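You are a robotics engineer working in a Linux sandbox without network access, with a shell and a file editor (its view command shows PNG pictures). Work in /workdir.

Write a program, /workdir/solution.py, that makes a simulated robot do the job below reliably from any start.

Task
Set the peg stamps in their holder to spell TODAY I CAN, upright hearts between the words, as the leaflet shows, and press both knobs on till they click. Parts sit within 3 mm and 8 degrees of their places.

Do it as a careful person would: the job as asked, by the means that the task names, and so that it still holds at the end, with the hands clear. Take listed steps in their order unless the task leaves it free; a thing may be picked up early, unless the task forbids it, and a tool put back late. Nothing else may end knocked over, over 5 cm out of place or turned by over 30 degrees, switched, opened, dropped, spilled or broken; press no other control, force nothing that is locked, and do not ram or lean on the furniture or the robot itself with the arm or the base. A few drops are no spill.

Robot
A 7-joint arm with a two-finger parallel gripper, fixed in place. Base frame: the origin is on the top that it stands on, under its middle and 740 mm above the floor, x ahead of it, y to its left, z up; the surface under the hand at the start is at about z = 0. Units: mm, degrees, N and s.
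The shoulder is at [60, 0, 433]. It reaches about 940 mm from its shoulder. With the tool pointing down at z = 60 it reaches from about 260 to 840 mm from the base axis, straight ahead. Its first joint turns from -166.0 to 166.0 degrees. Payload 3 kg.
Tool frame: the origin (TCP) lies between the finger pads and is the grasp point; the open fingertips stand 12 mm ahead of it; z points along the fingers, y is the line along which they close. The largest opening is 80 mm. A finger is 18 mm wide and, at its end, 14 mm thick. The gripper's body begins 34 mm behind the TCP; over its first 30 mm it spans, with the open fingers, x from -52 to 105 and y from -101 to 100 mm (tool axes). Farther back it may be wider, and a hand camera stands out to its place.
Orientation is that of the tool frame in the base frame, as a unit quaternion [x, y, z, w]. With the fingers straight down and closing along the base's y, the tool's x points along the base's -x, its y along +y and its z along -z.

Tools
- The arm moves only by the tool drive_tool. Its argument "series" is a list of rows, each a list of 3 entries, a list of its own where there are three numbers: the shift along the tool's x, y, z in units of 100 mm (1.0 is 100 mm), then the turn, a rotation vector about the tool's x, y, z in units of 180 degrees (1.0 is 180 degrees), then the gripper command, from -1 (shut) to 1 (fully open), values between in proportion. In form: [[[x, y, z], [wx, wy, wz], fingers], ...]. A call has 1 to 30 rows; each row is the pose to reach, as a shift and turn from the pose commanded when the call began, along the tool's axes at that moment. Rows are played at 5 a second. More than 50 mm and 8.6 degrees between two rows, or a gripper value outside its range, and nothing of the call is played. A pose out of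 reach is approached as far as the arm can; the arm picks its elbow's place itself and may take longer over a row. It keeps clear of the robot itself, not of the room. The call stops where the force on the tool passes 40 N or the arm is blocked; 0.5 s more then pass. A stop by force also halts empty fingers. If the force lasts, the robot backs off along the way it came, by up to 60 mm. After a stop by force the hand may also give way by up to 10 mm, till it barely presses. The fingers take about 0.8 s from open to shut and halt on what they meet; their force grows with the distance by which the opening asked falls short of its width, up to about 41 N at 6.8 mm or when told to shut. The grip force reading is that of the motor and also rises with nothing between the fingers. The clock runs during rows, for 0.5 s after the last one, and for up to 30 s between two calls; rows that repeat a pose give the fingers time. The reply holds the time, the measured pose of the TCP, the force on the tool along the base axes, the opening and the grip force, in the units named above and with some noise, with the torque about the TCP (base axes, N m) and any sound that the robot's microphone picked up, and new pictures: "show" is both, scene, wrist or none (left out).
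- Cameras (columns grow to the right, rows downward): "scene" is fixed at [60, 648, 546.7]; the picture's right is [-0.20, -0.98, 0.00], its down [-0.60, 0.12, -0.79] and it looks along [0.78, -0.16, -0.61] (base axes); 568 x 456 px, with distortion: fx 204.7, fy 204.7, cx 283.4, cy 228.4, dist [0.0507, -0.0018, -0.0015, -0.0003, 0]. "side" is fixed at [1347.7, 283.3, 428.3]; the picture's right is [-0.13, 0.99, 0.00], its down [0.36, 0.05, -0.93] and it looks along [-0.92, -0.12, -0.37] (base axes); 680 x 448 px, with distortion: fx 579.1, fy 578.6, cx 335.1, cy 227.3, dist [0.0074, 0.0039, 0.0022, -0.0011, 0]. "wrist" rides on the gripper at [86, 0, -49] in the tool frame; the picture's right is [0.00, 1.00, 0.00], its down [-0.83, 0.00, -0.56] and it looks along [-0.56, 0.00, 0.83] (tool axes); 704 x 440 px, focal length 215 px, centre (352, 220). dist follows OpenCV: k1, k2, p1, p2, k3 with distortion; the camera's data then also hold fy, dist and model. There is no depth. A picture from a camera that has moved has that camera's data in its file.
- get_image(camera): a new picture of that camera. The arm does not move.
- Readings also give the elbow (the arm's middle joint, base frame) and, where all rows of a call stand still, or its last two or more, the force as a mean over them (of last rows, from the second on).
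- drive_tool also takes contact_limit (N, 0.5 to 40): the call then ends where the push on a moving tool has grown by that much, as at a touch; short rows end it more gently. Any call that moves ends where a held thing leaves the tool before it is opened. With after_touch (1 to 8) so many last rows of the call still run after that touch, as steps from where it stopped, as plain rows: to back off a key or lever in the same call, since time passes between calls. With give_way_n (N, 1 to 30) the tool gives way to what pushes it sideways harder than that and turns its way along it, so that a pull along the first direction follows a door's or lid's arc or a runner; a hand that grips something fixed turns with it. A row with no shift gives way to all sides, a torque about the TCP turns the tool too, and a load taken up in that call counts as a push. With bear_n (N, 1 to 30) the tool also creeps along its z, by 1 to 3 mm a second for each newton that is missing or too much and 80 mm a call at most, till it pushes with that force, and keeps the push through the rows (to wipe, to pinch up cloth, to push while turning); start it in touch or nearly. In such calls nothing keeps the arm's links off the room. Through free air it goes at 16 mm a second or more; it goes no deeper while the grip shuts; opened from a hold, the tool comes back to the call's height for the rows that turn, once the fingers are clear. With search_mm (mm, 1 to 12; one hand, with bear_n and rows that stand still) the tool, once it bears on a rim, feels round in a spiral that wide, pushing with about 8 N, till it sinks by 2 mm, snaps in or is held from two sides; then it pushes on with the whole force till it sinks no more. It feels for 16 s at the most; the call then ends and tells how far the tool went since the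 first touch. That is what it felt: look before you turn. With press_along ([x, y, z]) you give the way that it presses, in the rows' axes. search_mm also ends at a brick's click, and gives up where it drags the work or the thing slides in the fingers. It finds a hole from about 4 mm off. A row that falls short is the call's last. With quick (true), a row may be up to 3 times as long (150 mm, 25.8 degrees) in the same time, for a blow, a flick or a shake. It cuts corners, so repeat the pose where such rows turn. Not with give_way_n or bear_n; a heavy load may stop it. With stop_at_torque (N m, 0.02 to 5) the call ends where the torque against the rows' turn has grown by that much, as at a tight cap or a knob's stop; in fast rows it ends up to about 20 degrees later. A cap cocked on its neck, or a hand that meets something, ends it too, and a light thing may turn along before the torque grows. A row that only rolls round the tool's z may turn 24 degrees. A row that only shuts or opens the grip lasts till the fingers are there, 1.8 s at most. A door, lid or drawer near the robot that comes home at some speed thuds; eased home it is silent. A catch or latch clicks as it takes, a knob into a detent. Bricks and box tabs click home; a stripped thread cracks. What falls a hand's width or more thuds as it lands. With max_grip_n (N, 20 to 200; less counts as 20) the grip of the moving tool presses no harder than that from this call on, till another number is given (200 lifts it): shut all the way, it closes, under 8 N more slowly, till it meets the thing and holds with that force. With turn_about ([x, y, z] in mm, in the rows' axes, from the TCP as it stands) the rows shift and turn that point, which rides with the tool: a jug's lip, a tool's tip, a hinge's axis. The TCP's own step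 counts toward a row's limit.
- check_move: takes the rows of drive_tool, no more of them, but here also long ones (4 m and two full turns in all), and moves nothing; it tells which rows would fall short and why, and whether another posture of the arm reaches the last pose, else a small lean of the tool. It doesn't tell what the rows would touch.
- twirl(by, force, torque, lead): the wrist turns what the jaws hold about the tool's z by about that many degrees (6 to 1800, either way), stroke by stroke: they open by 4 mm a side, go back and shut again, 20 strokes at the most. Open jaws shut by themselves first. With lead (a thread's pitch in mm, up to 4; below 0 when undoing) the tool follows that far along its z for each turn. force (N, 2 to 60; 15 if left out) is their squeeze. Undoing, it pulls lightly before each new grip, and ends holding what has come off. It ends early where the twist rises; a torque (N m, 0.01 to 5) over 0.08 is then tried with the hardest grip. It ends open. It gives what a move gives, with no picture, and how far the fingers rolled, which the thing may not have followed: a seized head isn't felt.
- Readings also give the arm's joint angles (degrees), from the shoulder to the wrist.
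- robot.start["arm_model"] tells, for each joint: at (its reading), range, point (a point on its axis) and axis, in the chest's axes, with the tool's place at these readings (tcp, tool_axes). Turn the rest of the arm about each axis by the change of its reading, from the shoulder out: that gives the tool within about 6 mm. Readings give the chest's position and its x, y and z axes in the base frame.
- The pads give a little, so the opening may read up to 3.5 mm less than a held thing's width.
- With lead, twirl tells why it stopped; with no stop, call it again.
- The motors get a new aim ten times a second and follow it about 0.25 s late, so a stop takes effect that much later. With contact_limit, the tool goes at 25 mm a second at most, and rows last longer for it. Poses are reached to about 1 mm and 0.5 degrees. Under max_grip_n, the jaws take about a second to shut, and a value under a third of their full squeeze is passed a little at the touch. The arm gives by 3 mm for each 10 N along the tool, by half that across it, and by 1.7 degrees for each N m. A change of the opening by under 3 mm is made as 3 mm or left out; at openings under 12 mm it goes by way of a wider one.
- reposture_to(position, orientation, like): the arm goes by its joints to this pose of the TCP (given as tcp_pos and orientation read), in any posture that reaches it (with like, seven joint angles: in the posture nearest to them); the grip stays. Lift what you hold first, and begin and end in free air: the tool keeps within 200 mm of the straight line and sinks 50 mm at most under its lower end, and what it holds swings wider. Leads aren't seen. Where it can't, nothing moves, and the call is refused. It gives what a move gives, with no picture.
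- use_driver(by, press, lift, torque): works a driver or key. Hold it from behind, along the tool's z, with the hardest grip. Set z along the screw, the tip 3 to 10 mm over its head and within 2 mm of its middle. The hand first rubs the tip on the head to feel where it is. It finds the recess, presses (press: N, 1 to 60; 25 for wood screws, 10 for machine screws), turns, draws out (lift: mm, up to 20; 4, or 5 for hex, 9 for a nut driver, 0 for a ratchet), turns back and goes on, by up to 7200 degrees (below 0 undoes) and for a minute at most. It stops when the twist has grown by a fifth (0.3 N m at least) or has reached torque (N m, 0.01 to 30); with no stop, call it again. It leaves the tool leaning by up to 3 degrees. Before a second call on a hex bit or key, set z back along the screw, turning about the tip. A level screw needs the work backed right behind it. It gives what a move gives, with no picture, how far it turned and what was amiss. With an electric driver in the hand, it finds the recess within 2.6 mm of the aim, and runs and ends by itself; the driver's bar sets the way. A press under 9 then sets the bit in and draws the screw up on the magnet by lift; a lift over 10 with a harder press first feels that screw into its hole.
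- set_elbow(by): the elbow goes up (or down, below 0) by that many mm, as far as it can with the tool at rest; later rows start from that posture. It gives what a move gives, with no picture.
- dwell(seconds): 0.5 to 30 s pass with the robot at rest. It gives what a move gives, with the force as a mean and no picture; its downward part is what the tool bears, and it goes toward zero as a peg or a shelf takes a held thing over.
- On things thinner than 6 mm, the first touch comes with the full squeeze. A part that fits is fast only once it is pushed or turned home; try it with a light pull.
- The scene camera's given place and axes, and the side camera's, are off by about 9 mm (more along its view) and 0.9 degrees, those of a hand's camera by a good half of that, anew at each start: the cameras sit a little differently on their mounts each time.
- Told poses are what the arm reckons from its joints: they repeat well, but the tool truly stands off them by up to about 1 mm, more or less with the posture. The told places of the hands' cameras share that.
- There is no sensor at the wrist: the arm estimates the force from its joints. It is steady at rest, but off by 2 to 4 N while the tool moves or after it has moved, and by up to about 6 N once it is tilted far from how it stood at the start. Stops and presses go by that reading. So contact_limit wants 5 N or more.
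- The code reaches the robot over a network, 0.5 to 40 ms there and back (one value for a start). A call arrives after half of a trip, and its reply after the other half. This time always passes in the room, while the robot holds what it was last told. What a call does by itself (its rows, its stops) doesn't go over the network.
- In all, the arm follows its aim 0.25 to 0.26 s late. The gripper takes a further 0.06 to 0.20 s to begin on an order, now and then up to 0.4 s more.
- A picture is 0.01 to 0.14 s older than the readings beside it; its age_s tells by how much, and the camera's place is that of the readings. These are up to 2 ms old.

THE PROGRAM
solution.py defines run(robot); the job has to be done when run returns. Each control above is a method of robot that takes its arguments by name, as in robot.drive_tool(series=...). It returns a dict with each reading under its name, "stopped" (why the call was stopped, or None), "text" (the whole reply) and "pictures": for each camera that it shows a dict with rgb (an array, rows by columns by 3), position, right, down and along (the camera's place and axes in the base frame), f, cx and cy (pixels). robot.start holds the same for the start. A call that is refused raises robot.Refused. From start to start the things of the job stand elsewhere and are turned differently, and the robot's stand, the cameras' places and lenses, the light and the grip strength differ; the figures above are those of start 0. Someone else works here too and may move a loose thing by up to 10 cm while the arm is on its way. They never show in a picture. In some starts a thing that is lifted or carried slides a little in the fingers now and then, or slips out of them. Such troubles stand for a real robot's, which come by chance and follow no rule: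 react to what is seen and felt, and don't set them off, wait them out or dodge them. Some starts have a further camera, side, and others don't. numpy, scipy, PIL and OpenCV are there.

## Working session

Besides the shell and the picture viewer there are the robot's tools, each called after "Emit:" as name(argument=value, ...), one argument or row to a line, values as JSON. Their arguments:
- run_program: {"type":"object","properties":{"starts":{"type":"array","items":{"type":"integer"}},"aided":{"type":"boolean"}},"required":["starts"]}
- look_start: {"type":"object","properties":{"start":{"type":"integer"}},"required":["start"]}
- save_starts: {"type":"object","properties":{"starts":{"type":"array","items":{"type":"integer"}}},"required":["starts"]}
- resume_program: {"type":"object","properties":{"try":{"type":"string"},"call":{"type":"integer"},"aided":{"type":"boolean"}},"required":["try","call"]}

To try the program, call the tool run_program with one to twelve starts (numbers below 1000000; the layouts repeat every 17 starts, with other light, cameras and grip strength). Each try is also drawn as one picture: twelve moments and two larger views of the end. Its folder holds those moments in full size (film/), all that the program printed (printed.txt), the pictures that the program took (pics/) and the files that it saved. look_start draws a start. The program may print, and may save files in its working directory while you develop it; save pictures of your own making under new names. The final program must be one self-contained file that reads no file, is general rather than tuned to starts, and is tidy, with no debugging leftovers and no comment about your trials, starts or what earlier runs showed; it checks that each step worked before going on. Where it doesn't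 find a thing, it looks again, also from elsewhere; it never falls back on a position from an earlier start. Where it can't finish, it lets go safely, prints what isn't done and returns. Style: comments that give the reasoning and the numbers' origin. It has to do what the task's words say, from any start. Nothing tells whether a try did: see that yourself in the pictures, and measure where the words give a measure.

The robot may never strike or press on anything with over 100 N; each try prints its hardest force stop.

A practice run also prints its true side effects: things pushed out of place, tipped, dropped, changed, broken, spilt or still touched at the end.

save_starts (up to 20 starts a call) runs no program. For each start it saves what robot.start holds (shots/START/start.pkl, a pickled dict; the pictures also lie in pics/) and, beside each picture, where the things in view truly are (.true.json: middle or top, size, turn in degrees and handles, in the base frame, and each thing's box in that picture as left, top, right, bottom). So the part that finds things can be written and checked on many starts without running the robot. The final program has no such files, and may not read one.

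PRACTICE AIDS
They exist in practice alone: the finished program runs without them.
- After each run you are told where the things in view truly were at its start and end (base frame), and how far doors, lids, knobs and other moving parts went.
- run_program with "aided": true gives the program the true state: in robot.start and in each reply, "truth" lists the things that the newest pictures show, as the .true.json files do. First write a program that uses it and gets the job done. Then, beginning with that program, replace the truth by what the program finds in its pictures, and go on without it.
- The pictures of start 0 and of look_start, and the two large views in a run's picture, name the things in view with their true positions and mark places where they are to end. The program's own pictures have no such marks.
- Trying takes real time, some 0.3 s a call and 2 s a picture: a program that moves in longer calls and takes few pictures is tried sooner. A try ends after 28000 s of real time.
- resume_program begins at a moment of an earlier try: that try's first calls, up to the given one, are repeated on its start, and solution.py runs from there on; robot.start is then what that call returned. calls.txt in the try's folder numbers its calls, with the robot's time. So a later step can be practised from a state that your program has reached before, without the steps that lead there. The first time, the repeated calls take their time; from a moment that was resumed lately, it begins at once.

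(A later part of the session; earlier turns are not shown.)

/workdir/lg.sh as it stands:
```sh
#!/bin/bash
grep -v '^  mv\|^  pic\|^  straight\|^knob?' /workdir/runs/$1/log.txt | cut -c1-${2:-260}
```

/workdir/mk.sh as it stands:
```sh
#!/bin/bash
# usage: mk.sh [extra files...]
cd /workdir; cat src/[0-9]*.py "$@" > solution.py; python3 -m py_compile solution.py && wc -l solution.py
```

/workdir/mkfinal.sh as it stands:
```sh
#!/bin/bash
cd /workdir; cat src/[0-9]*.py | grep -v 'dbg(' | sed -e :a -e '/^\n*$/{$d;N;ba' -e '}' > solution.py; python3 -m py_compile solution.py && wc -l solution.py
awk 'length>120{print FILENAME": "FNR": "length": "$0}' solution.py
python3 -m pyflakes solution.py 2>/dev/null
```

```bash
cd /workdir; ./mkfinal.sh; ./mk.sh dbg.py chk.py
```

```text
1848 solution.py
1930 solution.py
```

Emit:
run_program(
  starts=[122,124,125,126,127,128,129,130,131,132,133,134],
  aided=true,
)

```text
start 122: the program ran to its end; ended at 575 s after 436 calls; force stops 0; side effects: none; picture: runs/023_start122/film.png
truly, at the start (base frame, mm): stamp holder middle [426.0, 334.0, 19.0], turned 46.0 degrees; letter t stamp middle [624.0, 475.0, 22.0], turned -173.0 degrees; letter o stamp middle [241.0, 166.0, 22.0], turned 50.0 degrees; letter d stamp middle [384.0, 112.0, 22.0], turned -121.0 degrees; letter a stamp middle [739.0, 477.0, 22.0], turned 40.0 degrees; letter y stamp middle [342.0, 68.0, 22.0], turned 46.0 degrees; heart stamp middle [243.0, 67.0, 22.0], turned -134.0 degrees; letter i stamp middle [689.0, 525.0, 22.0], turned 51.0 degrees; heart stamp middle [634.0, 369.0, 22.0], turned 46.0 degrees; letter c stamp middle [267.0, 116.0, 22.0], turned -22.0 degrees; letter a stamp middle [186.0, 104.0, 22.0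], turned -127.0 degrees; letter n stamp middle [590.0, 524.0, 22.0], turned 42.0 degrees; holder knob middle [474.0, 204.0, 22.0], turned 46.0 degrees; holder knob middle [567.0, 304.0, 22.0], turned -176.0 degrees; prompt stamp leaflet middle [150.0, 505.0, 133.0], turned 37.0 degrees; stamping board middle [451.0, 310.0, 3.0], turned 46.0 degrees
truly, at the end (base frame, mm): stamp holder middle [426.0, 333.0, 19.0], turned 46.0 degrees; letter t stamp middle [340.0, 244.0, 23.0], turned 46.0 degrees; letter o stamp middle [357.0, 262.0, 23.0], turned 46.0 degrees; letter d stamp middle [374.0, 280.0, 23.0], turned 45.0 degrees; letter a stamp middle [496.0, 405.0, 23.0], turned 47.0 degrees; letter y stamp middle [409.0, 316.0, 23.0], turned 46.0 degrees; heart stamp middle [461.0, 369.0, 23.0], turned 46.0 degrees; letter i stamp middle [444.0, 352.0, 23.0], turned 46.0 degrees; heart stamp middle [427.0, 334.0, 23.0], turned 46.0 degrees; letter c stamp middle [478.0, 387.0, 23.0], turned 46.0 degrees; letter a stamp middle [391.0, 298.0, 23.0], turned 45.0 degrees; letter n stamp middle [514.0, 423.0, 23.0], turned 46.0 degrees; holder knob middle [313.0, 217.0, 38.0], turned 81.0 degrees; holder knob middle [540.0, 449.0, 38.0], turned -174.0 degrees; stamping board middle [451.0, 310.0, 3.0], turned 46.0 degrees; letter b stamp middle [293.0, 18.0, 22.0], turned 46.0 degrees
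Looking again: the Y is not where it was.
Done: the holder reads TODAY I CAN and both knobs have clicked.
VERDICT TODAY*I*CANkk [1.6 1. ]

start 124: the program ran to its end; ended at 485 s after 360 calls; force stops 0; side effects: none; picture: runs/023_start124/film.png
truly, at the start (base frame, mm): stamp holder middle [508.0, 202.0, 19.0], turned -179.0 degrees; letter t stamp middle [267.0, 245.0, 22.0], turned 101.0 degrees; letter o stamp middle [759.0, 190.0, 22.0], turned -175.0 degrees; letter d stamp middle [677.0, 329.0, 22.0], turned -89.0 degrees; letter a stamp middle [187.0, 323.0, 22.0], turned 175.0 degrees; letter y stamp middle [757.0, 330.0, 22.0], turned -179.0 degrees; heart stamp middle [828.0, 261.0, 22.0], turned 1.0 degrees; letter i stamp middle [188.0, 253.0, 22.0], turned -174.0 degrees; heart stamp middle [357.0, 327.0, 22.0], turned -95.0 degrees; letter c stamp middle [775.0, 256.0, 22.0], turned 172.0 degrees; letter a stamp middle [829.0, 191.0, 22.0], turned -176.0 degrees; letter n stamp middle [259.0, 184.0, 22.0], turned 177.0 degrees; holder knob middle [545.0, 311.0, 22.0], turned 66.0 degrees; holder knob middle [434.0, 308.0, 22.0], turned -143.0 degrees; prompt stamp leaflet middle [398.0, -54.0, 133.0], turned 179.0 degrees
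truly, at the end (base frame, mm): stamp holder middle [507.0, 200.0, 19.0], turned -180.0 degrees; letter t stamp middle [632.0, 200.0, 23.0], turned 180.0 degrees; letter o stamp middle [607.0, 200.0, 23.0], turned -180.0 degrees; letter d stamp middle [582.0, 199.0, 23.0], turned -179.0 degrees; letter a stamp middle [557.0, 200.0, 23.0], turned 180.0 degrees; letter y stamp middle [532.0, 200.0, 23.0], turned 180.0 degrees; heart stamp middle [456.0, 199.0, 23.0], turned -180.0 degrees; letter i stamp middle [482.0, 200.0, 23.0], turned -180.0 degrees; heart stamp middle [507.0, 200.0, 23.0], turned -179.0 degrees; letter c stamp middle [432.0, 200.0, 23.0], turned -180.0 degrees; letter a stamp middle [407.0, 199.0, 23.0], turned -179.0 degrees; letter n stamp middle [381.0, 200.0, 23.0], turned -180.0 degrees; holder knob middle [669.0, 200.0, 38.0], turned 50.0 degrees; holder knob middle [345.0, 199.0, 38.0], turned -159.0 degrees; letter r stamp middle [189.0, 184.0, 22.0], turned -179.0 degrees; letter e stamp middle [257.0, 324.0, 22.0], turned -172.0 degrees
Taking stock again: the part does not go in.
Done: the holder reads TODAY I CAN and both knobs have clicked.
VERDICT TODAY*I*CANkk [1.4 1. ]

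start 125: the simulator could not run this start; take another

start 126: the program ran to its end; ended at 467 s after 334 calls; force stops 0; side effects: none; picture: runs/023_start126/film.png
truly, at the start (base frame, mm): stamp holder middle [533.0, 124.0, 19.0], turned 175.0 degrees; letter t stamp middle [309.0, 210.0, 22.0], turned -45.0 degrees; letter o stamp middle [781.0, 87.0, 22.0], turned 179.0 degrees; letter d stamp middle [713.0, 234.0, 22.0], turned -95.0 degrees; letter a stamp middle [225.0, 277.0, 22.0], turned 169.0 degrees; letter y stamp middle [793.0, 227.0, 22.0], turned 175.0 degrees; heart stamp middle [848.0, 171.0, 22.0], turned -84.0 degrees; letter i stamp middle [219.0, 207.0, 22.0], turned 180.0 degrees; heart stamp middle [375.0, 264.0, 22.0], turned 175.0 degrees; letter c stamp middle [787.0, 157.0, 22.0], turned 85.0 degrees; letter a stamp middle [851.0, 81.0, 22.0], turned 178.0 degrees; letter n stamp middle [283.0, 131.0, 22.0], turned 171.0 degrees; holder knob middle [604.0, 243.0, 22.0], turned 175.0 degrees; holder knob middle [476.0, 239.0, 22.0], turned 100.0 degrees; letter e stamp middle [295.0, 270.0, 22.0], turned -178.0 degrees; letter r stamp middle [213.0, 137.0, 22.0], turned 175.0 degrees
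truly, at the end (base frame, mm): stamp holder middle [533.0, 124.0, 19.0], turned 175.0 degrees; letter t stamp middle [658.0, 113.0, 23.0], turned 175.0 degrees; letter o stamp middle [633.0, 116.0, 23.0], turned 175.0 degrees; letter d stamp middle [608.0, 117.0, 23.0], turned 175.0 degrees; letter a stamp middle [434.0, 133.0, 23.0], turned 174.0 degrees; letter y stamp middle [558.0, 122.0, 23.0], turned 174.0 degrees; heart stamp middle [484.0, 129.0, 23.0], turned 175.0 degrees; letter i stamp middle [509.0, 127.0, 23.0], turned 175.0 degrees; heart stamp middle [533.0, 125.0, 23.0], turned 175.0 degrees; letter c stamp middle [459.0, 131.0, 23.0], turned 175.0 degrees; letter a stamp middle [583.0, 120.0, 23.0], turned 175.0 degrees; letter n stamp middle [409.0, 135.0, 23.0], turned 175.0 degrees; holder knob middle [695.0, 110.0, 38.0], turned 165.0 degrees; holder knob middle [372.0, 138.0, 38.0], turned 80.0 degrees; letter r stamp middle [213.0, 137.0, 22.0], turned 175.0 degrees; letter e stamp middle [295.0, 271.0, 22.0], turned -178.0 degrees
Done: the holder reads TODAY I CAN and both knobs have clicked.
VERDICT TODAY*I*CANkk [1.2 1. ]

start 127: the program ran to its end; ended at 454 s after 326 calls; force stops 0; side effects: none; picture: runs/023_start127/film.png
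truly, at the start (base frame, mm): stamp holder middle [523.0, 224.0, 19.0], turned 176.0 degrees; letter t stamp middle [277.0, 296.0, 22.0], turned 176.0 degrees; letter o stamp middle [771.0, 191.0, 22.0], turned 180.0 degrees; letter d stamp middle [701.0, 337.0, 22.0], turned -94.0 degrees; letter a stamp middle [195.0, 381.0, 22.0], turned 116.0 degrees; letter y stamp middle [781.0, 331.0, 22.0], turned 176.0 degrees; heart stamp middle [851.0, 275.0, 22.0], turned 63.0 degrees; letter i stamp middle [207.0, 301.0, 22.0], turned -179.0 degrees; heart stamp middle [362.0, 361.0, 22.0], turned 176.0 degrees; letter c stamp middle [763.0, 274.0, 22.0], turned -127.0 degrees; letter a stamp middle [841.0, 186.0, 22.0], turned 179.0 degrees; letter n stamp middle [272.0, 227.0, 22.0], turned 172.0 degrees; holder knob middle [591.0, 344.0, 22.0], turned 176.0 degrees; holder knob middle [472.0, 353.0, 22.0], turned 176.0 degrees; stamping board middle [525.0, 259.0, 3.0], turned 176.0 degrees; prompt stamp leaflet middle [424.0, -97.0, 133.0], turned 173.0 degrees
truly, at the end (base frame, mm): stamp holder middle [520.0, 223.0, 19.0], turned 176.0 degrees; letter t stamp middle [644.0, 214.0, 23.0], turned 176.0 degrees; letter o stamp middle [619.0, 216.0, 23.0], turned 176.0 degrees; letter d stamp middle [594.0, 218.0, 23.0], turned 176.0 degrees; letter a stamp middle [420.0, 230.0, 23.0], turned 176.0 degrees; letter y stamp middle [544.0, 221.0, 23.0], turned 176.0 degrees; heart stamp middle [470.0, 227.0, 23.0], turned 176.0 degrees; letter i stamp middle [495.0, 225.0, 23.0], turned 176.0 degrees; heart stamp middle [519.0, 223.0, 23.0], turned 176.0 degrees; letter c stamp middle [445.0, 228.0, 23.0], turned 176.0 degrees; letter a stamp middle [569.0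, 219.0, 23.0], turned 176.0 degrees; letter n stamp middle [395.0, 231.0, 23.0], turned 176.0 degrees; holder knob middle [681.0, 211.0, 38.0], turned 158.0 degrees; holder knob middle [358.0, 235.0, 38.0], turned 171.0 degrees; letter r stamp middle [203.0, 232.0, 22.0], turned 176.0 degrees; letter e stamp middle [282.0, 366.0, 22.0], turned -177.0 degrees
Done: the holder reads TODAY I CAN and both knobs have clicked.
VERDICT TODAY*I*CANkk [1. 0.]

start 128: the program ran to its end; ended at 451 s after 355 calls; force stops 0; side effects: none; picture: runs/023_start128/film.png
truly, at the start (base frame, mm): stamp holder middle [494.0, -231.0, 19.0], turned -1.0 degrees; letter t stamp middle [739.0, -281.0, 22.0], turned 81.0 degrees; letter o stamp middle [245.0, -209.0, 22.0], turned 3.0 degrees; letter d stamp middle [321.0, -351.0, 22.0], turned 89.0 degrees; letter a stamp middle [827.0, -352.0, 22.0], turned -126.0 degrees; letter y stamp middle [241.0, -349.0, 22.0], turned -1.0 degrees; heart stamp middle [165.0, -263.0, 22.0], turned -54.0 degrees; letter i stamp middle [813.0, -294.0, 22.0], turned 4.0 degrees; heart stamp middle [661.0, -360.0, 22.0], turned -1.0 degrees; letter c stamp middle [243.0, -279.0, 22.0], turned -91.0 degrees; letter a stamp middle [183.0, -202.0, 22.0], turned -15.0 degrees; letter n stamp middle [745.0, -222.0, 22.0], turned -5.0 degrees; holder knob middle [431.0, -354.0, 22.0], turned -1.0 degrees; holder knob middle [551.0, -357.0, 22.0], turned -1.0 degrees; stamping board middle [493.0, -266.0, 3.0], turned -1.0 degrees; letter b stamp middle [171.0, -348.0, 22.0], turned -1.0 degrees
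truly, at the end (base frame, mm): stamp holder middle [494.0, -230.0, 19.0], turned -2.0 degrees; letter t stamp middle [369.0, -227.0, 23.0], turned -1.0 degrees; letter o stamp middle [395.0, -227.0, 23.0], turned -2.0 degrees; letter d stamp middle [420.0, -228.0, 23.0], turned -2.0 degrees; letter a stamp middle [594.0, -232.0, 23.0], turned -2.0 degrees; letter y stamp middle [469.0, -229.0, 23.0], turned -2.0 degrees; heart stamp middle [544.0, -231.0, 23.0], turned -1.0 degrees; letter i stamp middle [520.0, -230.0, 23.0], turned -2.0 degrees; heart stamp middle [494.0, -230.0, 23.0], turned -2.0 degrees; letter c stamp middle [569.0, -232.0, 23.0], turned -2.0 degrees; letter a stamp middle [444.0, -228.0, 23.0], turned -2.0 degrees; letter n stamp middle [619.0, -233.0, 23.0], turned -2.0 degrees; holder knob middle [332.0, -226.0, 38.0], turned 13.0 degrees; holder knob middle [656.0, -234.0, 38.0], turned -3.0 degrees; letter b stamp middle [171.0, -348.0, 22.0], turned -1.0 degrees; stamping board middle [493.0, -266.0, 3.0], turned -1.0 degrees
Done: the holder reads TODAY I CAN and both knobs have clicked.
VERDICT TODAY*I*CANkk [1.7 1. ]

start 129: the program ran to its end; ended at 559 s after 393 calls; force stops 0; side effects: none; picture: runs/023_start129/film.png
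truly, at the start (base frame, mm): stamp holder middle [437.0, 326.0, 19.0], turned 42.0 degrees; letter t stamp middle [660.0, 452.0, 22.0], turned 42.0 degrees; letter o stamp middle [224.0, 172.0, 22.0], turned 34.0 degrees; letter d stamp middle [394.0, 119.0, 22.0], turned 132.0 degrees; letter a stamp middle [759.0, 446.0, 22.0], turned 36.0 degrees; letter y stamp middle [330.0, 81.0, 22.0], turned 72.0 degrees; heart stamp middle [250.0, 67.0, 22.0], turned -78.0 degrees; letter i stamp middle [712.0, 498.0, 22.0], turned 47.0 degrees; heart stamp middle [646.0, 370.0, 22.0], turned 56.0 degrees; letter c stamp middle [288.0, 118.0, 22.0], turned -48.0 degrees; letter a stamp middle [189.0, 123.0, 22.0], turned 45.0 degrees; letter n stamp middle [613.0, 504.0, 22.0], turned 38.0 degrees; holder knob middle [476.0, 192.0, 22.0], turned 42.0 degrees; holder knob middle [565.0, 273.0, 22.0], turned 42.0 degrees; stamping board middle [461.0, 299.0, 3.0], turned 42.0 degrees; letter b stamp middle [283.0, 19.0, 22.0], turned 42.0 degrees
truly, at the end (base frame, mm): stamp holder middle [437.0, 325.0, 19.0], turned 42.0 degrees; letter t stamp middle [344.0, 242.0, 23.0], turned 42.0 degrees; letter o stamp middle [363.0, 259.0, 23.0], turned 42.0 degrees; letter d stamp middle [381.0, 275.0, 23.0], turned 43.0 degrees; letter a stamp middle [512.0, 392.0, 23.0], turned 43.0 degrees; letter y stamp middle [418.0, 308.0, 23.0], turned 42.0 degrees; heart stamp middle [474.0, 359.0, 23.0], turned 42.0 degrees; letter i stamp middle [456.0, 342.0, 23.0], turned 42.0 degrees; heart stamp middle [437.0, 326.0, 23.0], turned 42.0 degrees; letter c stamp middle [493.0, 375.0, 23.0], turned 42.0 degrees; letter a stamp middle [400.0, 292.0, 23.0], turned 42.0 degrees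; letter n stamp middle [530.0, 409.0, 23.0], turned 42.0 degrees; holder knob middle [317.0, 217.0, 38.0], turned 75.0 degrees; holder knob middle [557.0, 434.0, 38.0], turned 68.0 degrees; letter b stamp middle [283.0, 19.0, 22.0], turned 42.0 degrees; stamping board middle [461.0, 300.0, 3.0], turned 42.0 degrees
Done: the holder reads TODAY I CAN and both knobs have clicked.
VERDICT TODAY*I*CANkk [1. 1.]

start 130: the program ran to its end; ended at 448 s after 342 calls; force stops 0; side effects: none; picture: runs/023_start130/film.png
truly, at the start (base frame, mm): stamp holder middle [547.0, 133.0, 19.0], turned 180.0 degrees; letter t stamp middle [297.0, 189.0, 22.0], turned 180.0 degrees; letter o stamp middle [797.0, 117.0, 22.0], turned -176.0 degrees; letter d stamp middle [717.0, 258.0, 22.0], turned -90.0 degrees; letter a stamp middle [227.0, 259.0, 22.0], turned 174.0 degrees; letter y stamp middle [797.0, 257.0, 22.0], turned 180.0 degrees; heart stamp middle [867.0, 187.0, 22.0], turned 0.0 degrees; letter i stamp middle [246.0, 202.0, 22.0], turned -136.0 degrees; heart stamp middle [377.0, 259.0, 22.0], turned 180.0 degrees; letter c stamp middle [797.0, 187.0, 22.0], turned 90.0 degrees; letter a stamp middle [884.0, 125.0, 22.0], turned -85.0 degrees; letter n stamp middle [297.0, 119.0, 22.0], turned 176.0 degrees; holder knob middle [574.0, 246.0, 22.0], turned -169.0 degrees; holder knob middle [487.0, 258.0, 22.0], turned 180.0 degrees; letter e stamp middle [297.0, 259.0, 22.0], turned -173.0 degrees; letter r stamp middle [227.0, 119.0, 22.0], turned 180.0 degrees
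truly, at the end (base frame, mm): stamp holder middle [543.0, 130.0, 19.0], turned 179.0 degrees; letter t stamp middle [668.0, 129.0, 23.0], turned 179.0 degrees; letter o stamp middle [644.0, 129.0, 23.0], turned 179.0 degrees; letter d stamp middle [618.0, 130.0, 23.0], turned 179.0 degrees; letter a stamp middle [444.0, 132.0, 23.0], turned 179.0 degrees; letter y stamp middle [568.0, 129.0, 23.0], turned 179.0 degrees; heart stamp middle [493.0, 131.0, 23.0], turned 179.0 degrees; letter i stamp middle [518.0, 130.0, 23.0], turned 179.0 degrees; heart stamp middle [543.0, 130.0, 23.0], turned 179.0 degrees; letter c stamp middle [468.0, 131.0, 23.0], turned 179.0 degrees; letter a stamp middle [593.0, 129.0, 23.0], turned 179.0 degrees; letter n stamp middle [419.0, 132.0, 23.0], turned 179.0 degrees; holder knob middle [705.0, 128.0, 38.0], turned -172.0 degrees; holder knob middle [381.0, 133.0, 38.0], turned 164.0 degrees; letter r stamp middle [227.0, 119.0, 22.0], turned 180.0 degrees; letter e stamp middle [297.0, 259.0, 22.0], turned -173.0 degrees
Looking again: the T is not where it was.
Done: the holder reads TODAY I CAN and both knobs have clicked.
VERDICT TODAY*I*CANkk [1.3 0. ]

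start 131: the program ran to its end; ended at 463 s after 352 calls; force stops 0; side effects: none; picture: runs/023_start131/film.png
truly, at the start (base frame, mm): stamp holder middle [507.0, -219.0, 19.0], turned 134.0 degrees; letter t stamp middle [371.0, -1.0, 22.0], turned 134.0 degrees; letter o stamp middle [671.0, -408.0, 22.0], turned 138.0 degrees; letter d stamp middle [718.0, -267.0, 22.0], turned 42.0 degrees; letter a stamp middle [373.0, 98.0, 22.0], turned 128.0 degrees; letter y stamp middle [766.0, -326.0, 22.0], turned -53.0 degrees; heart stamp middle [770.0, -409.0, 22.0], turned -46.0 degrees; letter i stamp middle [323.0, 49.0, 22.0], turned 139.0 degrees; heart stamp middle [477.0, -10.0, 22.0], turned 134.0 degrees; letter c stamp middle [718.0, -372.0, 22.0], turned -97.0 degrees; letter a stamp middle [720.0, -458.0, 22.0], turned 137.0 degrees; letter n stamp middle [321.0, -50.0, 22.0], turned 130.0 degrees; holder knob middle [638.0, -174.0, 22.0], turned 134.0 degrees; holder knob middle [565.0, -104.0, 22.0], turned 160.0 degrees; letter e stamp middle [422.0, 48.0, 22.0], turned 141.0 degrees; letter r stamp middle [272.0, 0.0, 22.0], turned 134.0 degrees
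truly, at the end (base frame, mm): stamp holder middle [507.0, -219.0, 19.0], turned 134.0 degrees; letter t stamp middle [594.0, -308.0, 23.0], turned 134.0 degrees; letter o stamp middle [576.0, -290.0, 23.0], turned 134.0 degrees; letter d stamp middle [559.0, -272.0, 23.0], turned 135.0 degrees; letter a stamp middle [437.0, -147.0, 23.0], turned 135.0 degrees; letter y stamp middle [525.0, -236.0, 23.0], turned 134.0 degrees; heart stamp middle [472.0, -183.0, 23.0], turned 135.0 degrees; letter i stamp middle [489.0, -201.0, 23.0], turned 135.0 degrees; heart stamp middle [506.0, -219.0, 23.0], turned 134.0 degrees; letter c stamp middle [455.0, -165.0, 23.0], turned 135.0 degrees; letter a stamp middle [542.0, -255.0, 23.0], turned 135.0 degrees; letter n stamp middle [419.0, -129.0, 23.0], turned 134.0 degrees; holder knob middle [620.0, -335.0, 38.0], turned 139.0 degrees; holder knob middle [394.0, -103.0, 38.0], turned 155.0 degrees; letter r stamp middle [273.0, 0.0, 22.0], turned 134.0 degrees; letter e stamp middle [422.0, 48.0, 22.0], turned 141.0 degrees
Looking again: the stamp is not seen in its place.
Done: the holder reads TODAY I CAN and both knobs have clicked.
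VERDICT TODAY*I*CANkk [1.2 1. ]

start 132: the program ran to its end; ended at 492 s after 397 calls; force stops 0; side effects: none; picture: runs/023_start132/film.png
truly, at the start (base frame, mm): stamp holder middle [512.0, -183.0, 19.0], turned -1.0 degrees; letter t stamp middle [762.0, -223.0, 22.0], turned -24.0 degrees; letter o stamp middle [253.0, -150.0, 22.0], turned 118.0 degrees; letter d stamp middle [341.0, -305.0, 22.0], turned 89.0 degrees; letter a stamp middle [846.0, -295.0, 22.0], turned -80.0 degrees; letter y stamp middle [261.0, -304.0, 22.0], turned -1.0 degrees; heart stamp middle [173.0, -217.0, 22.0], turned -19.0 degrees; letter i stamp middle [832.0, -241.0, 22.0], turned 4.0 degrees; heart stamp middle [681.0, -310.0, 22.0], turned -1.0 degrees; letter c stamp middle [262.0, -234.0, 22.0], turned -91.0 degrees; letter a stamp middle [174.0, -168.0, 22.0], turned 27.0 degrees; letter n stamp middle [763.0, -171.0, 22.0], turned -5.0 degrees; holder knob middle [436.0, -289.0, 22.0], turned -74.0 degrees; holder knob middle [571.0, -308.0, 22.0], turned -1.0 degrees; prompt stamp leaflet middle [507.0, 133.0, 133.0], turned -7.0 degrees; stamping board middle [512.0, -218.0, 3.0], turned -1.0 degrees
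truly, at the end (base frame, mm): stamp holder middle [512.0, -182.0, 19.0], turned -1.0 degrees; letter t stamp middle [387.0, -181.0, 23.0], turned -1.0 degrees; letter o stamp middle [413.0, -182.0, 23.0], turned 180.0 degrees; letter d stamp middle [437.0, -182.0, 23.0], turned -1.0 degrees; letter a stamp middle [612.0, -183.0, 23.0], turned -1.0 degrees; letter y stamp middle [488.0, -182.0, 23.0], turned -2.0 degrees; heart stamp middle [563.0, -183.0, 23.0], turned -1.0 degrees; letter i stamp middle [538.0, -183.0, 23.0], turned -1.0 degrees; heart stamp middle [512.0, -183.0, 23.0], turned -1.0 degrees; letter c stamp middle [588.0, -184.0, 23.0], turned -1.0 degrees; letter a stamp middle [462.0, -182.0, 23.0], turned -1.0 degrees; letter n stamp middle [638.0, -184.0, 23.0], turned 0.0 degrees; holder knob middle [351.0, -181.0, 38.0], turned 137.0 degrees; holder knob middle [674.0, -184.0, 38.0], turned 4.0 degrees; letter b stamp middle [191.0, -304.0, 22.0], turned -1.0 degrees; stamping board middle [512.0, -218.0, 3.0], turned -1.0 degrees
Looking again: the part has slipped out of the fingers.
Done: the holder reads TODAY I CAN and both knobs have clicked.
VERDICT TODAY*I*CANkk [2.1 1. ]

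start 133: the program ran to its end; ended at 405 s after 322 calls; force stops 0; side effects: none; picture: runs/023_start133/film.png
truly, at the start (base frame, mm): stamp holder middle [483.0, -265.0, 19.0], turned 135.0 degrees; letter t stamp middle [344.0, -50.0, 22.0], turned 135.0 degrees; letter o stamp middle [650.0, -451.0, 22.0], turned 139.0 degrees; letter d stamp middle [691.0, -295.0, 22.0], turned -135.0 degrees; letter a stamp middle [343.0, 49.0, 22.0], turned 129.0 degrees; letter y stamp middle [738.0, -365.0, 22.0], turned 51.0 degrees; heart stamp middle [744.0, -467.0, 22.0], turned 178.0 degrees; letter i stamp middle [300.0, -13.0, 22.0], turned 41.0 degrees; heart stamp middle [436.0, -46.0, 22.0], turned 141.0 degrees; letter c stamp middle [699.0, -402.0, 22.0], turned 45.0 degrees; letter a stamp middle [699.0, -501.0, 22.0], turned 138.0 degrees; letter n stamp middle [294.0, -99.0, 22.0], turned 131.0 degrees; holder knob middle [592.0, -220.0, 22.0], turned 80.0 degrees; holder knob middle [528.0, -134.0, 22.0], turned 135.0 degrees; prompt stamp leaflet middle [184.0, -361.0, 133.0], turned 144.0 degrees
truly, at the end (base frame, mm): stamp holder middle [483.0, -265.0, 19.0], turned 135.0 degrees; letter t stamp middle [572.0, -353.0, 23.0], turned 135.0 degrees; letter o stamp middle [553.0, -335.0, 23.0], turned 135.0 degrees; letter d stamp middle [536.0, -318.0, 23.0], turned 135.0 degrees; letter a stamp middle [412.0, -195.0, 23.0], turned 135.0 degrees; letter y stamp middle [500.0, -282.0, 23.0], turned 135.0 degrees; heart stamp middle [447.0, -230.0, 23.0], turned 136.0 degrees; letter i stamp middle [465.0, -247.0, 23.0], turned -45.0 degrees; heart stamp middle [482.0, -265.0, 23.0], turned 136.0 degrees; letter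 c stamp middle [429.0, -212.0, 23.0], turned 135.0 degrees; letter a stamp middle [518.0, -300.0, 23.0], turned 135.0 degrees; letter n stamp middle [394.0, -177.0, 23.0], turned 135.0 degrees; holder knob middle [598.0, -379.0, 38.0], turned 69.0 degrees; holder knob middle [368.0, -151.0, 38.0], turned 106.0 degrees; letter e stamp middle [393.0, 0.0, 22.0], turned 142.0 degrees; letter r stamp middle [245.0, -50.0, 22.0], turned 135.0 degrees
Done: the holder reads TODAY I CAN and both knobs have clicked.
VERDICT TODAY*I*CANkk [1. 1.]

start 134: the program ran to its end; ended at 512 s after 379 calls; force stops 0; side effects: none; picture: runs/023_start134/film.png
truly, at the start (base frame, mm): stamp holder middle [404.0, -259.0, 19.0], turned 0.0 degrees; letter t stamp middle [654.0, -314.0, 22.0], turned 0.0 degrees; letter o stamp middle [134.0, -244.0, 22.0], turned -141.0 degrees; letter d stamp middle [234.0, -385.0, 22.0], turned 90.0 degrees; letter a stamp middle [741.0, -365.0, 22.0], turned 126.0 degrees; letter y stamp middle [152.0, -368.0, 22.0], turned 116.0 degrees; heart stamp middle [84.0, -315.0, 22.0], turned -180.0 degrees; letter i stamp middle [724.0, -314.0, 22.0], turned 5.0 degrees; heart stamp middle [574.0, -384.0, 22.0], turned 0.0 degrees; letter c stamp middle [144.0, -297.0, 22.0], turned 24.0 degrees; letter a stamp middle [84.0, -245.0, 22.0], turned 3.0 degrees; letter n stamp middle [654.0, -244.0, 22.0], turned -4.0 degrees; holder knob middle [331.0, -369.0, 22.0], turned -18.0 degrees; holder knob middle [464.0, -384.0, 22.0], turned 0.0 degrees; stamping board middle [404.0, -294.0, 3.0], turned 0.0 degrees; prompt stamp leaflet middle [545.0, 62.0, 133.0], turned -7.0 degrees
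truly, at the end (base frame, mm): stamp holder middle [402.0, -261.0, 19.0], turned 0.0 degrees; letter t stamp middle [277.0, -261.0, 23.0], turned 0.0 degrees; letter o stamp middle [301.0, -261.0, 23.0], turned 180.0 degrees; letter d stamp middle [327.0, -261.0, 23.0], turned 0.0 degrees; letter a stamp middle [502.0, -261.0, 23.0], turned 0.0 degrees; letter y stamp middle [377.0, -261.0, 23.0], turned 0.0 degrees; heart stamp middle [451.0, -261.0, 23.0], turned 0.0 degrees; letter i stamp middle [426.0, -261.0, 23.0], turned 0.0 degrees; heart stamp middle [401.0, -261.0, 23.0], turned 0.0 degrees; letter c stamp middle [477.0, -262.0, 23.0], turned 0.0 degrees; letter a stamp middle [352.0, -261.0, 23.0], turned 0.0 degrees; letter n stamp middle [527.0, -262.0, 23.0], turned 0.0 degrees; holder knob middle [240.0, -261.0, 38.0], turned 15.0 degrees; holder knob middle [564.0, -261.0, 38.0], turned -10.0 degrees; letter b stamp middle [84.0, -385.0, 22.0], turned 0.0 degrees; stamping board middle [404.0, -294.0, 3.0], turned 0.0 degrees
Looking again: the stamp is not seen in its place.
Looking again: the stamp is not seen in its place.
Looking again: the stamp is not seen in its place.
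Done: the holder reads TODAY I CAN and both knobs have clicked.
VERDICT TODAY*I*CANkk [1. 0.]
```

```bash
cd /workdir && ls && cat mkfinal.sh && ./lg.sh 023_start124 | head -150
```

```text
L.pkl
O.pkl
__pycache__
a1.txt
a2.txt
chk.py
dbg.py
dev.py
drop.py
dump.py
e50.py
e51.py
e52.py
e53.py
e54.py
e55.py
e56.py
e57.py
ed.py
explib.py
fit0.py
k1.npy
lg.sh
lg2.sh
mk.sh
mkfinal.sh
o0.txt
o1.txt
patches.pkl
patches2.pkl
pics
res.py
runs
shots
solution.py
src
src_v12
src_v17
src_v18
src_v19
start0
t1.py
t10.py
t11.py
t12.py
t13.py
t14.py
t15.py
t16.py
t17.py
t18.py
t19.py
t2.py
t20.py
t21.py
t22.py
t23.py
t24.py
t25.py
t26.py
t27.py
t28.py
t29.py
t3.py
t30.py
t31.py
t32.py
t33.py
t34.py
t35.py
t36.py
t37.py
t38.py
t39.py
t4.py
t5.py
t50.py
t51.py
t52.py
t53.py
t54.py
t55.py
t56.py
t6.py
t7.py
t8.py
t9.py
tops.pkl
v
x1.py
x2.py
#!/bin/bash
cd /workdir; cat src/[0-9]*.py | grep -v 'dbg(' | sed -e :a -e '/^\n*$/{$d;N;ba' -e '}' > solution.py; python3 -m py_compile solution.py && wc -l solution.py
awk 'length>120{print FILENAME": "FNR": "length": "$0}' solution.py
python3 -m pyflakes solution.py 2>/dev/null
holder Pose(at=array([514.5 , 197.05,  28.21]), yaw=180.7626200044124, tilt=0.0) 0.99
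holder Pose(at=array([514.02, 197.13,  28.14]), yaw=180.91464911230943, tilt=0.0) 0.96
holder Pose(at=array([512.09, 207.49,  26.91]), yaw=180.65221724519122, tilt=0.0) 0.99
holder Pose(at=array([512.88, 207.46,  27.62]), yaw=180.75620600211573, tilt=0.0) 0.98
holder Pose(at=array([502.26, 206.45,  28.43]), yaw=180.98649443014946, tilt=0.0) 0.94
holder Pose(at=array([503.48, 196.46,  27.11]), yaw=180.6654541658593, tilt=0.0) 0.95
holder Pose(at=array([505.38, 196.92,  28.79]), yaw=180.9016594755996, tilt=0.0) 0.98
cal [ 3.88 -0.71  7.63 -0.43  0.49  0.29] Pose(at=array([508.13, 201.9 ,  22.  ]), yaw=180.722690934463, tilt=0.0) [0.98 0.97 0.97 1.   0.98 0.95]
holder Pose(at=array([508.19, 201.97,  21.97]), yaw=180.64186669306102, tilt=0.0) 0.98
stock [('D', [677.0, 329.0, 37.0], 271), ('*', [356.0, 328.0, 37.0], 264), ('T', [267.0, 245.0, 37.0], 101), ('knob', [434.0, 308.0, 37.0], -4), ('knob', [545.0, 311.0, 37.0], -6), ('Y', [757.0, 330.0, 37.0], 181), ('C', [775.0, 256.0, 37.0], 172), ('O', [759.
pick T Pose(at=array([266.91, 245.29,  37.  ]), yaw=101.12863855958784, tilt=0.0) Grasp(turn=180, tilt=0, shift=0) True
pick T Pose(at=array([341.34, 251.69,  37.  ]), yaw=115.34265098046518, tilt=0.0) Grasp(turn=180, tilt=0, shift=0) True
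  true held letter t stamp [-0.09  0.13  0.5 ] yaw 0 tilt 1 exp 0
held [-1.01 -0.63  0.01] 1.3 0.87
  true held letter t stamp [-0.54  0.2   0.3 ] yaw 0 tilt 1 exp 0
held [-0.9  -0.74  0.07] -1.0 0.96
holder Pose(at=array([507.93, 202.42,  22.  ]), yaw=180.7841680354429, tilt=0.0) 0.99
seat Place(name='T', kind='stamp', x=-125.0, z=16.0) short -0.4 [ 0.12 -0.93 -0.4 ]
holder Pose(at=array([507.96, 201.89,  22.  ]), yaw=180.74306438439032, tilt=0.0) 0.91
seated ('T', array([0.03, 0.47, 0.  ]), np.float64(-0.3272358658062444))
pick O Pose(at=array([758.86, 189.9 ,  37.  ]), yaw=94.56756272635799, tilt=0.0) Grasp(turn=270, tilt=0, shift=0) True
  true held letter o stamp [-0.44  0.27  0.5 ] yaw -1 tilt 0 exp 0
held [-1.06 -0.3   0.38] 0.2 0.97
  true held letter o stamp [-0.61  0.42  0.3 ] yaw -1 tilt 1 exp 0
held [-1.48 -0.82  0.85] -0.9 0.95
holder Pose(at=array([507.83, 202.01,  22.  ]), yaw=180.7427218095143, tilt=0.0) 0.98
seat Place(name='O', kind='stamp', x=-100.0, z=16.0) short 14.2 [ 0.04  0.39 14.2 ]
searched 0.2 [ 0.14 -3.01  0.2 ]
holder Pose(at=array([506.99, 200.1 ,  22.  ]), yaw=180.20027018531277, tilt=0.0) 0.93
seated ('O', array([-0.01,  0.33,  0.  ]), np.float64(0.8068972487990607))
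pick D Pose(at=array([676.96, 328.5 ,  37.  ]), yaw=90.81826404921365, tilt=0.0) Grasp(turn=180, tilt=0, shift=0) True
  true held letter d stamp [-1.2   0.32  0.5 ] yaw 1 tilt 0 exp 0
held [-2.33 -0.73  0.33] 0.9 0.96
  true held letter d stamp [-1.37 -0.7   0.4 ] yaw 0 tilt 1 exp 0
held [-2.05 -0.41  0.62] -1.5 0.9
holder Pose(at=array([507.97, 199.44,  22.  ]), yaw=180.18852239327686, tilt=0.0) 0.9
seat Place(name='D', kind='stamp', x=-75.0, z=16.0) short 0.3 [-0.58  0.21  0.3 ]
holder Pose(at=array([507.51, 199.66,  22.  ]), yaw=180.25266352091182, tilt=0.0) 0.84
seated ('D', array([0.93, 0.03, 0.  ]), np.float64(-0.49609648891561164))
pick A Pose(at=array([828.38, 191.23,  37.  ]), yaw=93.58871008838544, tilt=0.0) Grasp(turn=90, tilt=-10, shift=0) True
  true held letter a stamp [-0.5  -0.67  0.5 ] yaw 0 tilt 0 exp 0
held [-0.78 -0.23 -0.25] 3.3 0.85
  true held letter a stamp [-0.83 -0.39 -0.11] yaw 1 tilt 1 exp 0
held [-1.38 -0.28  1.08] -0.9 0.87
holder Pose(at=array([507.66, 199.67,  22.  ]), yaw=180.27852020662885, tilt=0.0) 0.9
seat Place(name='A', kind='stamp', x=-50.0, z=16.0) short 13.4 [ 0.9   0.2  13.45]
searched 13.9 [-0.5  -1.5  13.95]
TROUBLE the part does not go in
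  true held letter a stamp [-1.62 -0.12  1.32] yaw 0 tilt 5 exp 1
held [-1.15 -0.33 -0.04] 3.6 0.95
aside ToolPose(at=array([625.44, 298.57,  38.01]), yaw=192.8227373461268, tilt=-15.0) 0.48738264281121246 -0.3
holder Pose(at=array([507.72, 200.27,  22.04]), yaw=180.10595750099304, tilt=0.0) 0.95
stock [('A', [629.0, 301.0, 37.0], 193), ('*', [356.0, 328.0, 37.0], 263), ('knob', [434.0, 308.0, 37.0], 0), ('knob', [545.0, 311.0, 37.0], -3), ('Y', [757.0, 329.0, 37.0], 181), ('C', [775.0, 256.0, 37.0], 172), ('*', [827.0, 260.0, 37.0], 362), ('B', [826.0
pick Y Pose(at=array([756.88, 329.32,  37.  ]), yaw=90.66412494723185, tilt=0.0) Grasp(turn=270, tilt=0, shift=0) True
  true held letter y stamp [-0.02  0.5   0.5 ] yaw 0 tilt 1 exp 0
held [-0.86 -0.89  0.43] -0.4 0.82
  true held letter y stamp [-0.02  0.7   0.1 ] yaw 0 tilt 2 exp 0
held [-1.01 -0.81  0.61] -0.5 0.87
holder Pose(at=array([507.9 , 200.47,  22.  ]), yaw=180.2098887153367, tilt=0.0) 0.95
seat Place(name='Y', kind='stamp', x=-25.0, z=16.0) short 2.0 [ 0.43 -0.86  2.  ]
holder Pose(at=array([507.95, 200.34,  22.  ]), yaw=180.192081416544, tilt=0.0) 0.87
seated ('Y', array([0.37, 0.09, 0.  ]), np.float64(-0.45620141366893563))
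pick * Pose(at=array([356.09, 327.59,  37.  ]), yaw=172.50536569111253, tilt=0.0) Grasp(turn=90, tilt=0, shift=0) True
  true held heart stamp [ 0.35 -0.61  0.5 ] yaw 1 tilt 0 exp 0
held [-1.05 -0.56  0.35] -1.2 0.92
  true held heart stamp [0.01 0.19 0.6 ] yaw 1 tilt 0 exp 0
held [-0.96 -0.07  0.57] -0.9 0.99
holder Pose(at=array([507.55, 200.11,  22.  ]), yaw=180.24861137492977, tilt=0.0) 0.9
seat Place(name='*', kind='stamp', x=0.0, z=16.0) short -0.2 [ 0.45  0.08 -0.2 ]
holder Pose(at=array([507.64, 199.56,  22.  ]), yaw=180.21862123921338, tilt=0.0) 0.86
seated ('*', array([0.39, 0.35, 0.  ]), np.float64(1.119553957642097))
pick I Pose(at=array([187.69, 253.52,  37.  ]), yaw=95.25676214977061, tilt=0.0) Grasp(turn=270, tilt=-10, shift=0) True
  true held letter i stamp [0.83 0.63 0.5 ] yaw 0 tilt 1 exp 0
held [-0.24 -0.4   0.17] -0.8 0.97
  true held letter i stamp [0.47 0.47 0.1 ] yaw 0 tilt 1 exp 0
held [-0.03 -0.8   0.25] -0.5 0.97
aside ToolPose(at=array([347.29, 295.26,  34.81]), yaw=330.94075522514777, tilt=-10.0) 0.11626599983861752 0.1
pick I Pose(at=array([346.33, 295.79,  37.  ]), yaw=420.94075522514777, tilt=0.0) Grasp(turn=270, tilt=0, shift=0) True
  true held letter i stamp [-0.78  0.55  0.5 ] yaw 0 tilt 0 exp 0
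held [-1.02 -0.65  0.17] -0.5 1.0
  true held letter i stamp [-0.39  0.6   0.4 ] yaw 0 tilt 0 exp 0
held [-0.88 -0.79  0.23] -1.0 0.95
holder Pose(at=array([508.26, 200.62,  22.  ]), yaw=180.15044354390875, tilt=0.0) 0.92
seat Place(name='I', kind='stamp', x=25.0, z=16.0) short 13.1 [ 0.46  0.24 13.1 ]
searched -0.3 [ 0.26 -0.46 -0.3 ]
holder Pose(at=array([507.62, 200.56,  22.  ]), yaw=180.1911814585939, tilt=0.0) 0.88
seated ('I', array([0.3 , 0.25, 0.  ]), np.float64(0.004265179799887164))
pick * Pose(at=array([827.72, 261.01,  37.  ]), yaw=90.7635895517188, tilt=0.0) Grasp(turn=270, tilt=20, shift=0) True
  true held heart stamp [0.55 0.29 0.5 ] yaw 0 tilt 0 exp 0
held [-1.27 -0.65  0.96] -0.6 1.0
  true held heart stamp [ 0.39 -0.41  0.09] yaw 1 tilt 0 exp 0
held [-1.15 -0.43  1.23] -0.7 1.0
holder Pose(at=array([507.58, 199.72,  22.  ]), yaw=180.17405714369144, tilt=0.0) 0.99
seat Place(name='*', kind='stamp', x=50.0, z=16.0) short 0.2 [0.17 0.13 0.2 ]
holder Pose(at=array([508.29, 199.86,  22.  ]), yaw=180.1484124509171, tilt=0.0) 0.91
seated ('*', array([-0.32, -0.4 ,  0.  ]), np.float64(-0.6207431484071435))
pick C Pose(at=array([774.86, 256.23,  37.  ]), yaw=171.98189710326295, tilt=0.0) Grasp(turn=0, tilt=0, shift=0) True
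  true held letter c stamp [-0.25 -0.37  0.5 ] yaw 0 tilt 0 exp 0
held [-0.96 -0.27  0.75] -0.9 0.91
  true held letter c stamp [ 0.07 -0.3   0.  ] yaw 0 tilt 1 exp 0
held [-1.39 -0.61  0.96] -1.2 0.87
holder Pose(at=array([507.67, 199.93,  22.  ]), yaw=180.2057386610437, tilt=0.0) 0.99
seat Place(name='C', kind='stamp', x=75.0, z=16.0) short 0.3 [0.44 0.04 0.3 ]
holder Pose(at=array([507.83, 199.89,  22.  ]), yaw=180.20795393221852, tilt=0.0) 0.93
seated ('C', array([ 0.74, -0.11,  0.  ]), np.float64(-0.35516583137129487))
pick A Pose(at=array([629.22, 300.54,  37.  ]), yaw=102.77272471403074, tilt=0.0) Grasp(turn=90, tilt=0, shift=0) True
  true held letter a stamp [-0.2  -0.86  0.5 ] yaw 1 tilt 1 exp 0
held [-0.74 -0.38  0.75] -0.2 0.95
  true held letter a stamp [ 0.5 -0.6 -0.1] yaw 1 tilt 1 exp 0
held [-0.94 -0.34  0.65] -0.3 0.87
holder Pose(at=array([508.4, 200.2,  22. ]), yaw=180.2205990735998, tilt=0.0) 1.0
seat Place(name='A', kind='stamp', x=100.0, z=16.0) short 0.2 [ 0.   -0.22  0.2 ]
holder Pose(at=array([508.03, 200.14,  22.  ]), yaw=180.2192996047781, tilt=0.0) 0.89
seated ('A', array([ 0.07, -0.14,  0.  ]), np.float64(1.0857863005442425))
pick N Pose(at=array([258.33, 184.38,  37.  ]), yaw=86.75235680205671, tilt=0.0) Grasp(turn=90, tilt=0, shift=0) True
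  true held letter n stamp [ 0.04 -0.42  0.5 ] yaw 1 tilt 0 exp 0
held [-0.52 -0.48  0.01] 1.8 0.9
  true held letter n stamp [ 0.14 -0.7  -0.1 ] yaw 1 tilt 0 exp 0
held [-0.24 -0.35  0.29] -1.3 0.81
holder Pose(at=array([508.19, 200.22,  22.  ]), yaw=180.2148377883086, tilt=0.0) 0.97
seat Place(name='N', kind='stamp', x=125.0, z=16.0) short 0.3 [-1.37  0.45  0.32]
holder Pose(at=array([508.18, 200.23,  22.  ]), yaw=180.25772080531902, tilt=0.0) 0.93
seated ('N', array([-0.37,  0.31,  0.  ]), np.float64(-0.4403307655084632))
pick A Pose(at=array([186.66, 323.76,  37.  ]), yaw=174.49969246781367, tilt=0.0) Grasp(turn=0, tilt=0, shift=0) True
  true held letter a stamp [ 0.4  -0.02  0.5 ] yaw 0 tilt 0 exp 0
held [-0.81 -0.2   0.25] -0.4 0.94
  true held letter a stamp [-0.51 -0.7  -0.2 ] yaw -1 tilt 0 exp 0
held [-1.09 -0.21  0.58] -1.1 0.84
holder Pose(at=array([508.21, 199.87,  22.  ]), yaw=180.22337514333674, tilt=0.0) 0.9
seat Place(name='A', kind='stamp', x=-50.0, z=16.0) short 12.9 [ 0.18 -0.27 12.9 ]
searched -0.1 [-0.72 -0.37 -0.1 ]
holder Pose(at=array([506.94, 199.08,  22.  ]), yaw=180.16471679957561, tilt=0.0) 0.89
seated ('A', array([0.24, 0.43, 0.  ]), np.float64(-0.4610701036369278))
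pick knob Pose(at=array([545.06, 311.11,  37.  ]), yaw=2.8191438231844055, tilt=0.0) Grasp(turn=195, tilt=0, shift=0) True
  true held holder knob [ 0.33 -0.3   0.5 ] yaw -40 tilt 0 exp 0
held [ 0.59 -0.4  -0.57] -1.3 0.98
  true held holder knob [ 0.5 -0.4 -0.1] yaw -40 tilt 0 exp 0
held [ 0.59 -0.21 -0.66] -0.5 0.97
holder Pose(at=array([507.31, 198.84,  22.  ]), yaw=180.19488679371707, tilt=0.0) 0.98
seat Place(name='knob', kind='knob', x=-162.0, z=31.0) short 1.2 [0.28 0.11 1.2 ]
pick knob Pose(at=array([434.6 , 308.45,  37.  ]), yaw=0.559849720994317, tilt=0.0) Grasp(turn=195, tilt=0, shift=0) True
  true held holder knob [-1.21  0.31  0.5 ] yaw 21 tilt 0 exp 0
held [-0.07 -0.37 -0.73] -0.9 0.94
  true held holder knob [-1.29 -0.4  -0.2 ] yaw 21 tilt 1 exp 0
held [-0.11 -0.25 -0.3 ] -0.2 1.0
holder Pose(at=array([507.1 , 199.78,  22.  ]), yaw=180.15432227179787, tilt=0.0) 0.98
seat Place(name='knob', kind='knob', x=162.0, z=31.0) short 6.5 [-0.46 -0.24  6.5 ]
searched 1.6 [-1.96 -0.44  1.6 ]
holder Pose(at=array([507.25, 199.25,  21.96]), yaw=180.12387287481553, tilt=0.0) 0.89
stock [('B', [826.0, 330.0, 37.0], 181), ('R', [188.0, 183.0, 37.0], 180), ('E', [257.0, 324.0, 37.0], 188)] ['T', 'O', 'D', 'A', 'Y', '*', 'I', '*', 'C', 'A', 'N', 'knob', 'knob']
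```

```bash
cd /workdir && ./mkfinal.sh && sed -n 1,520p solution.py
```

```text
1848 solution.py
```

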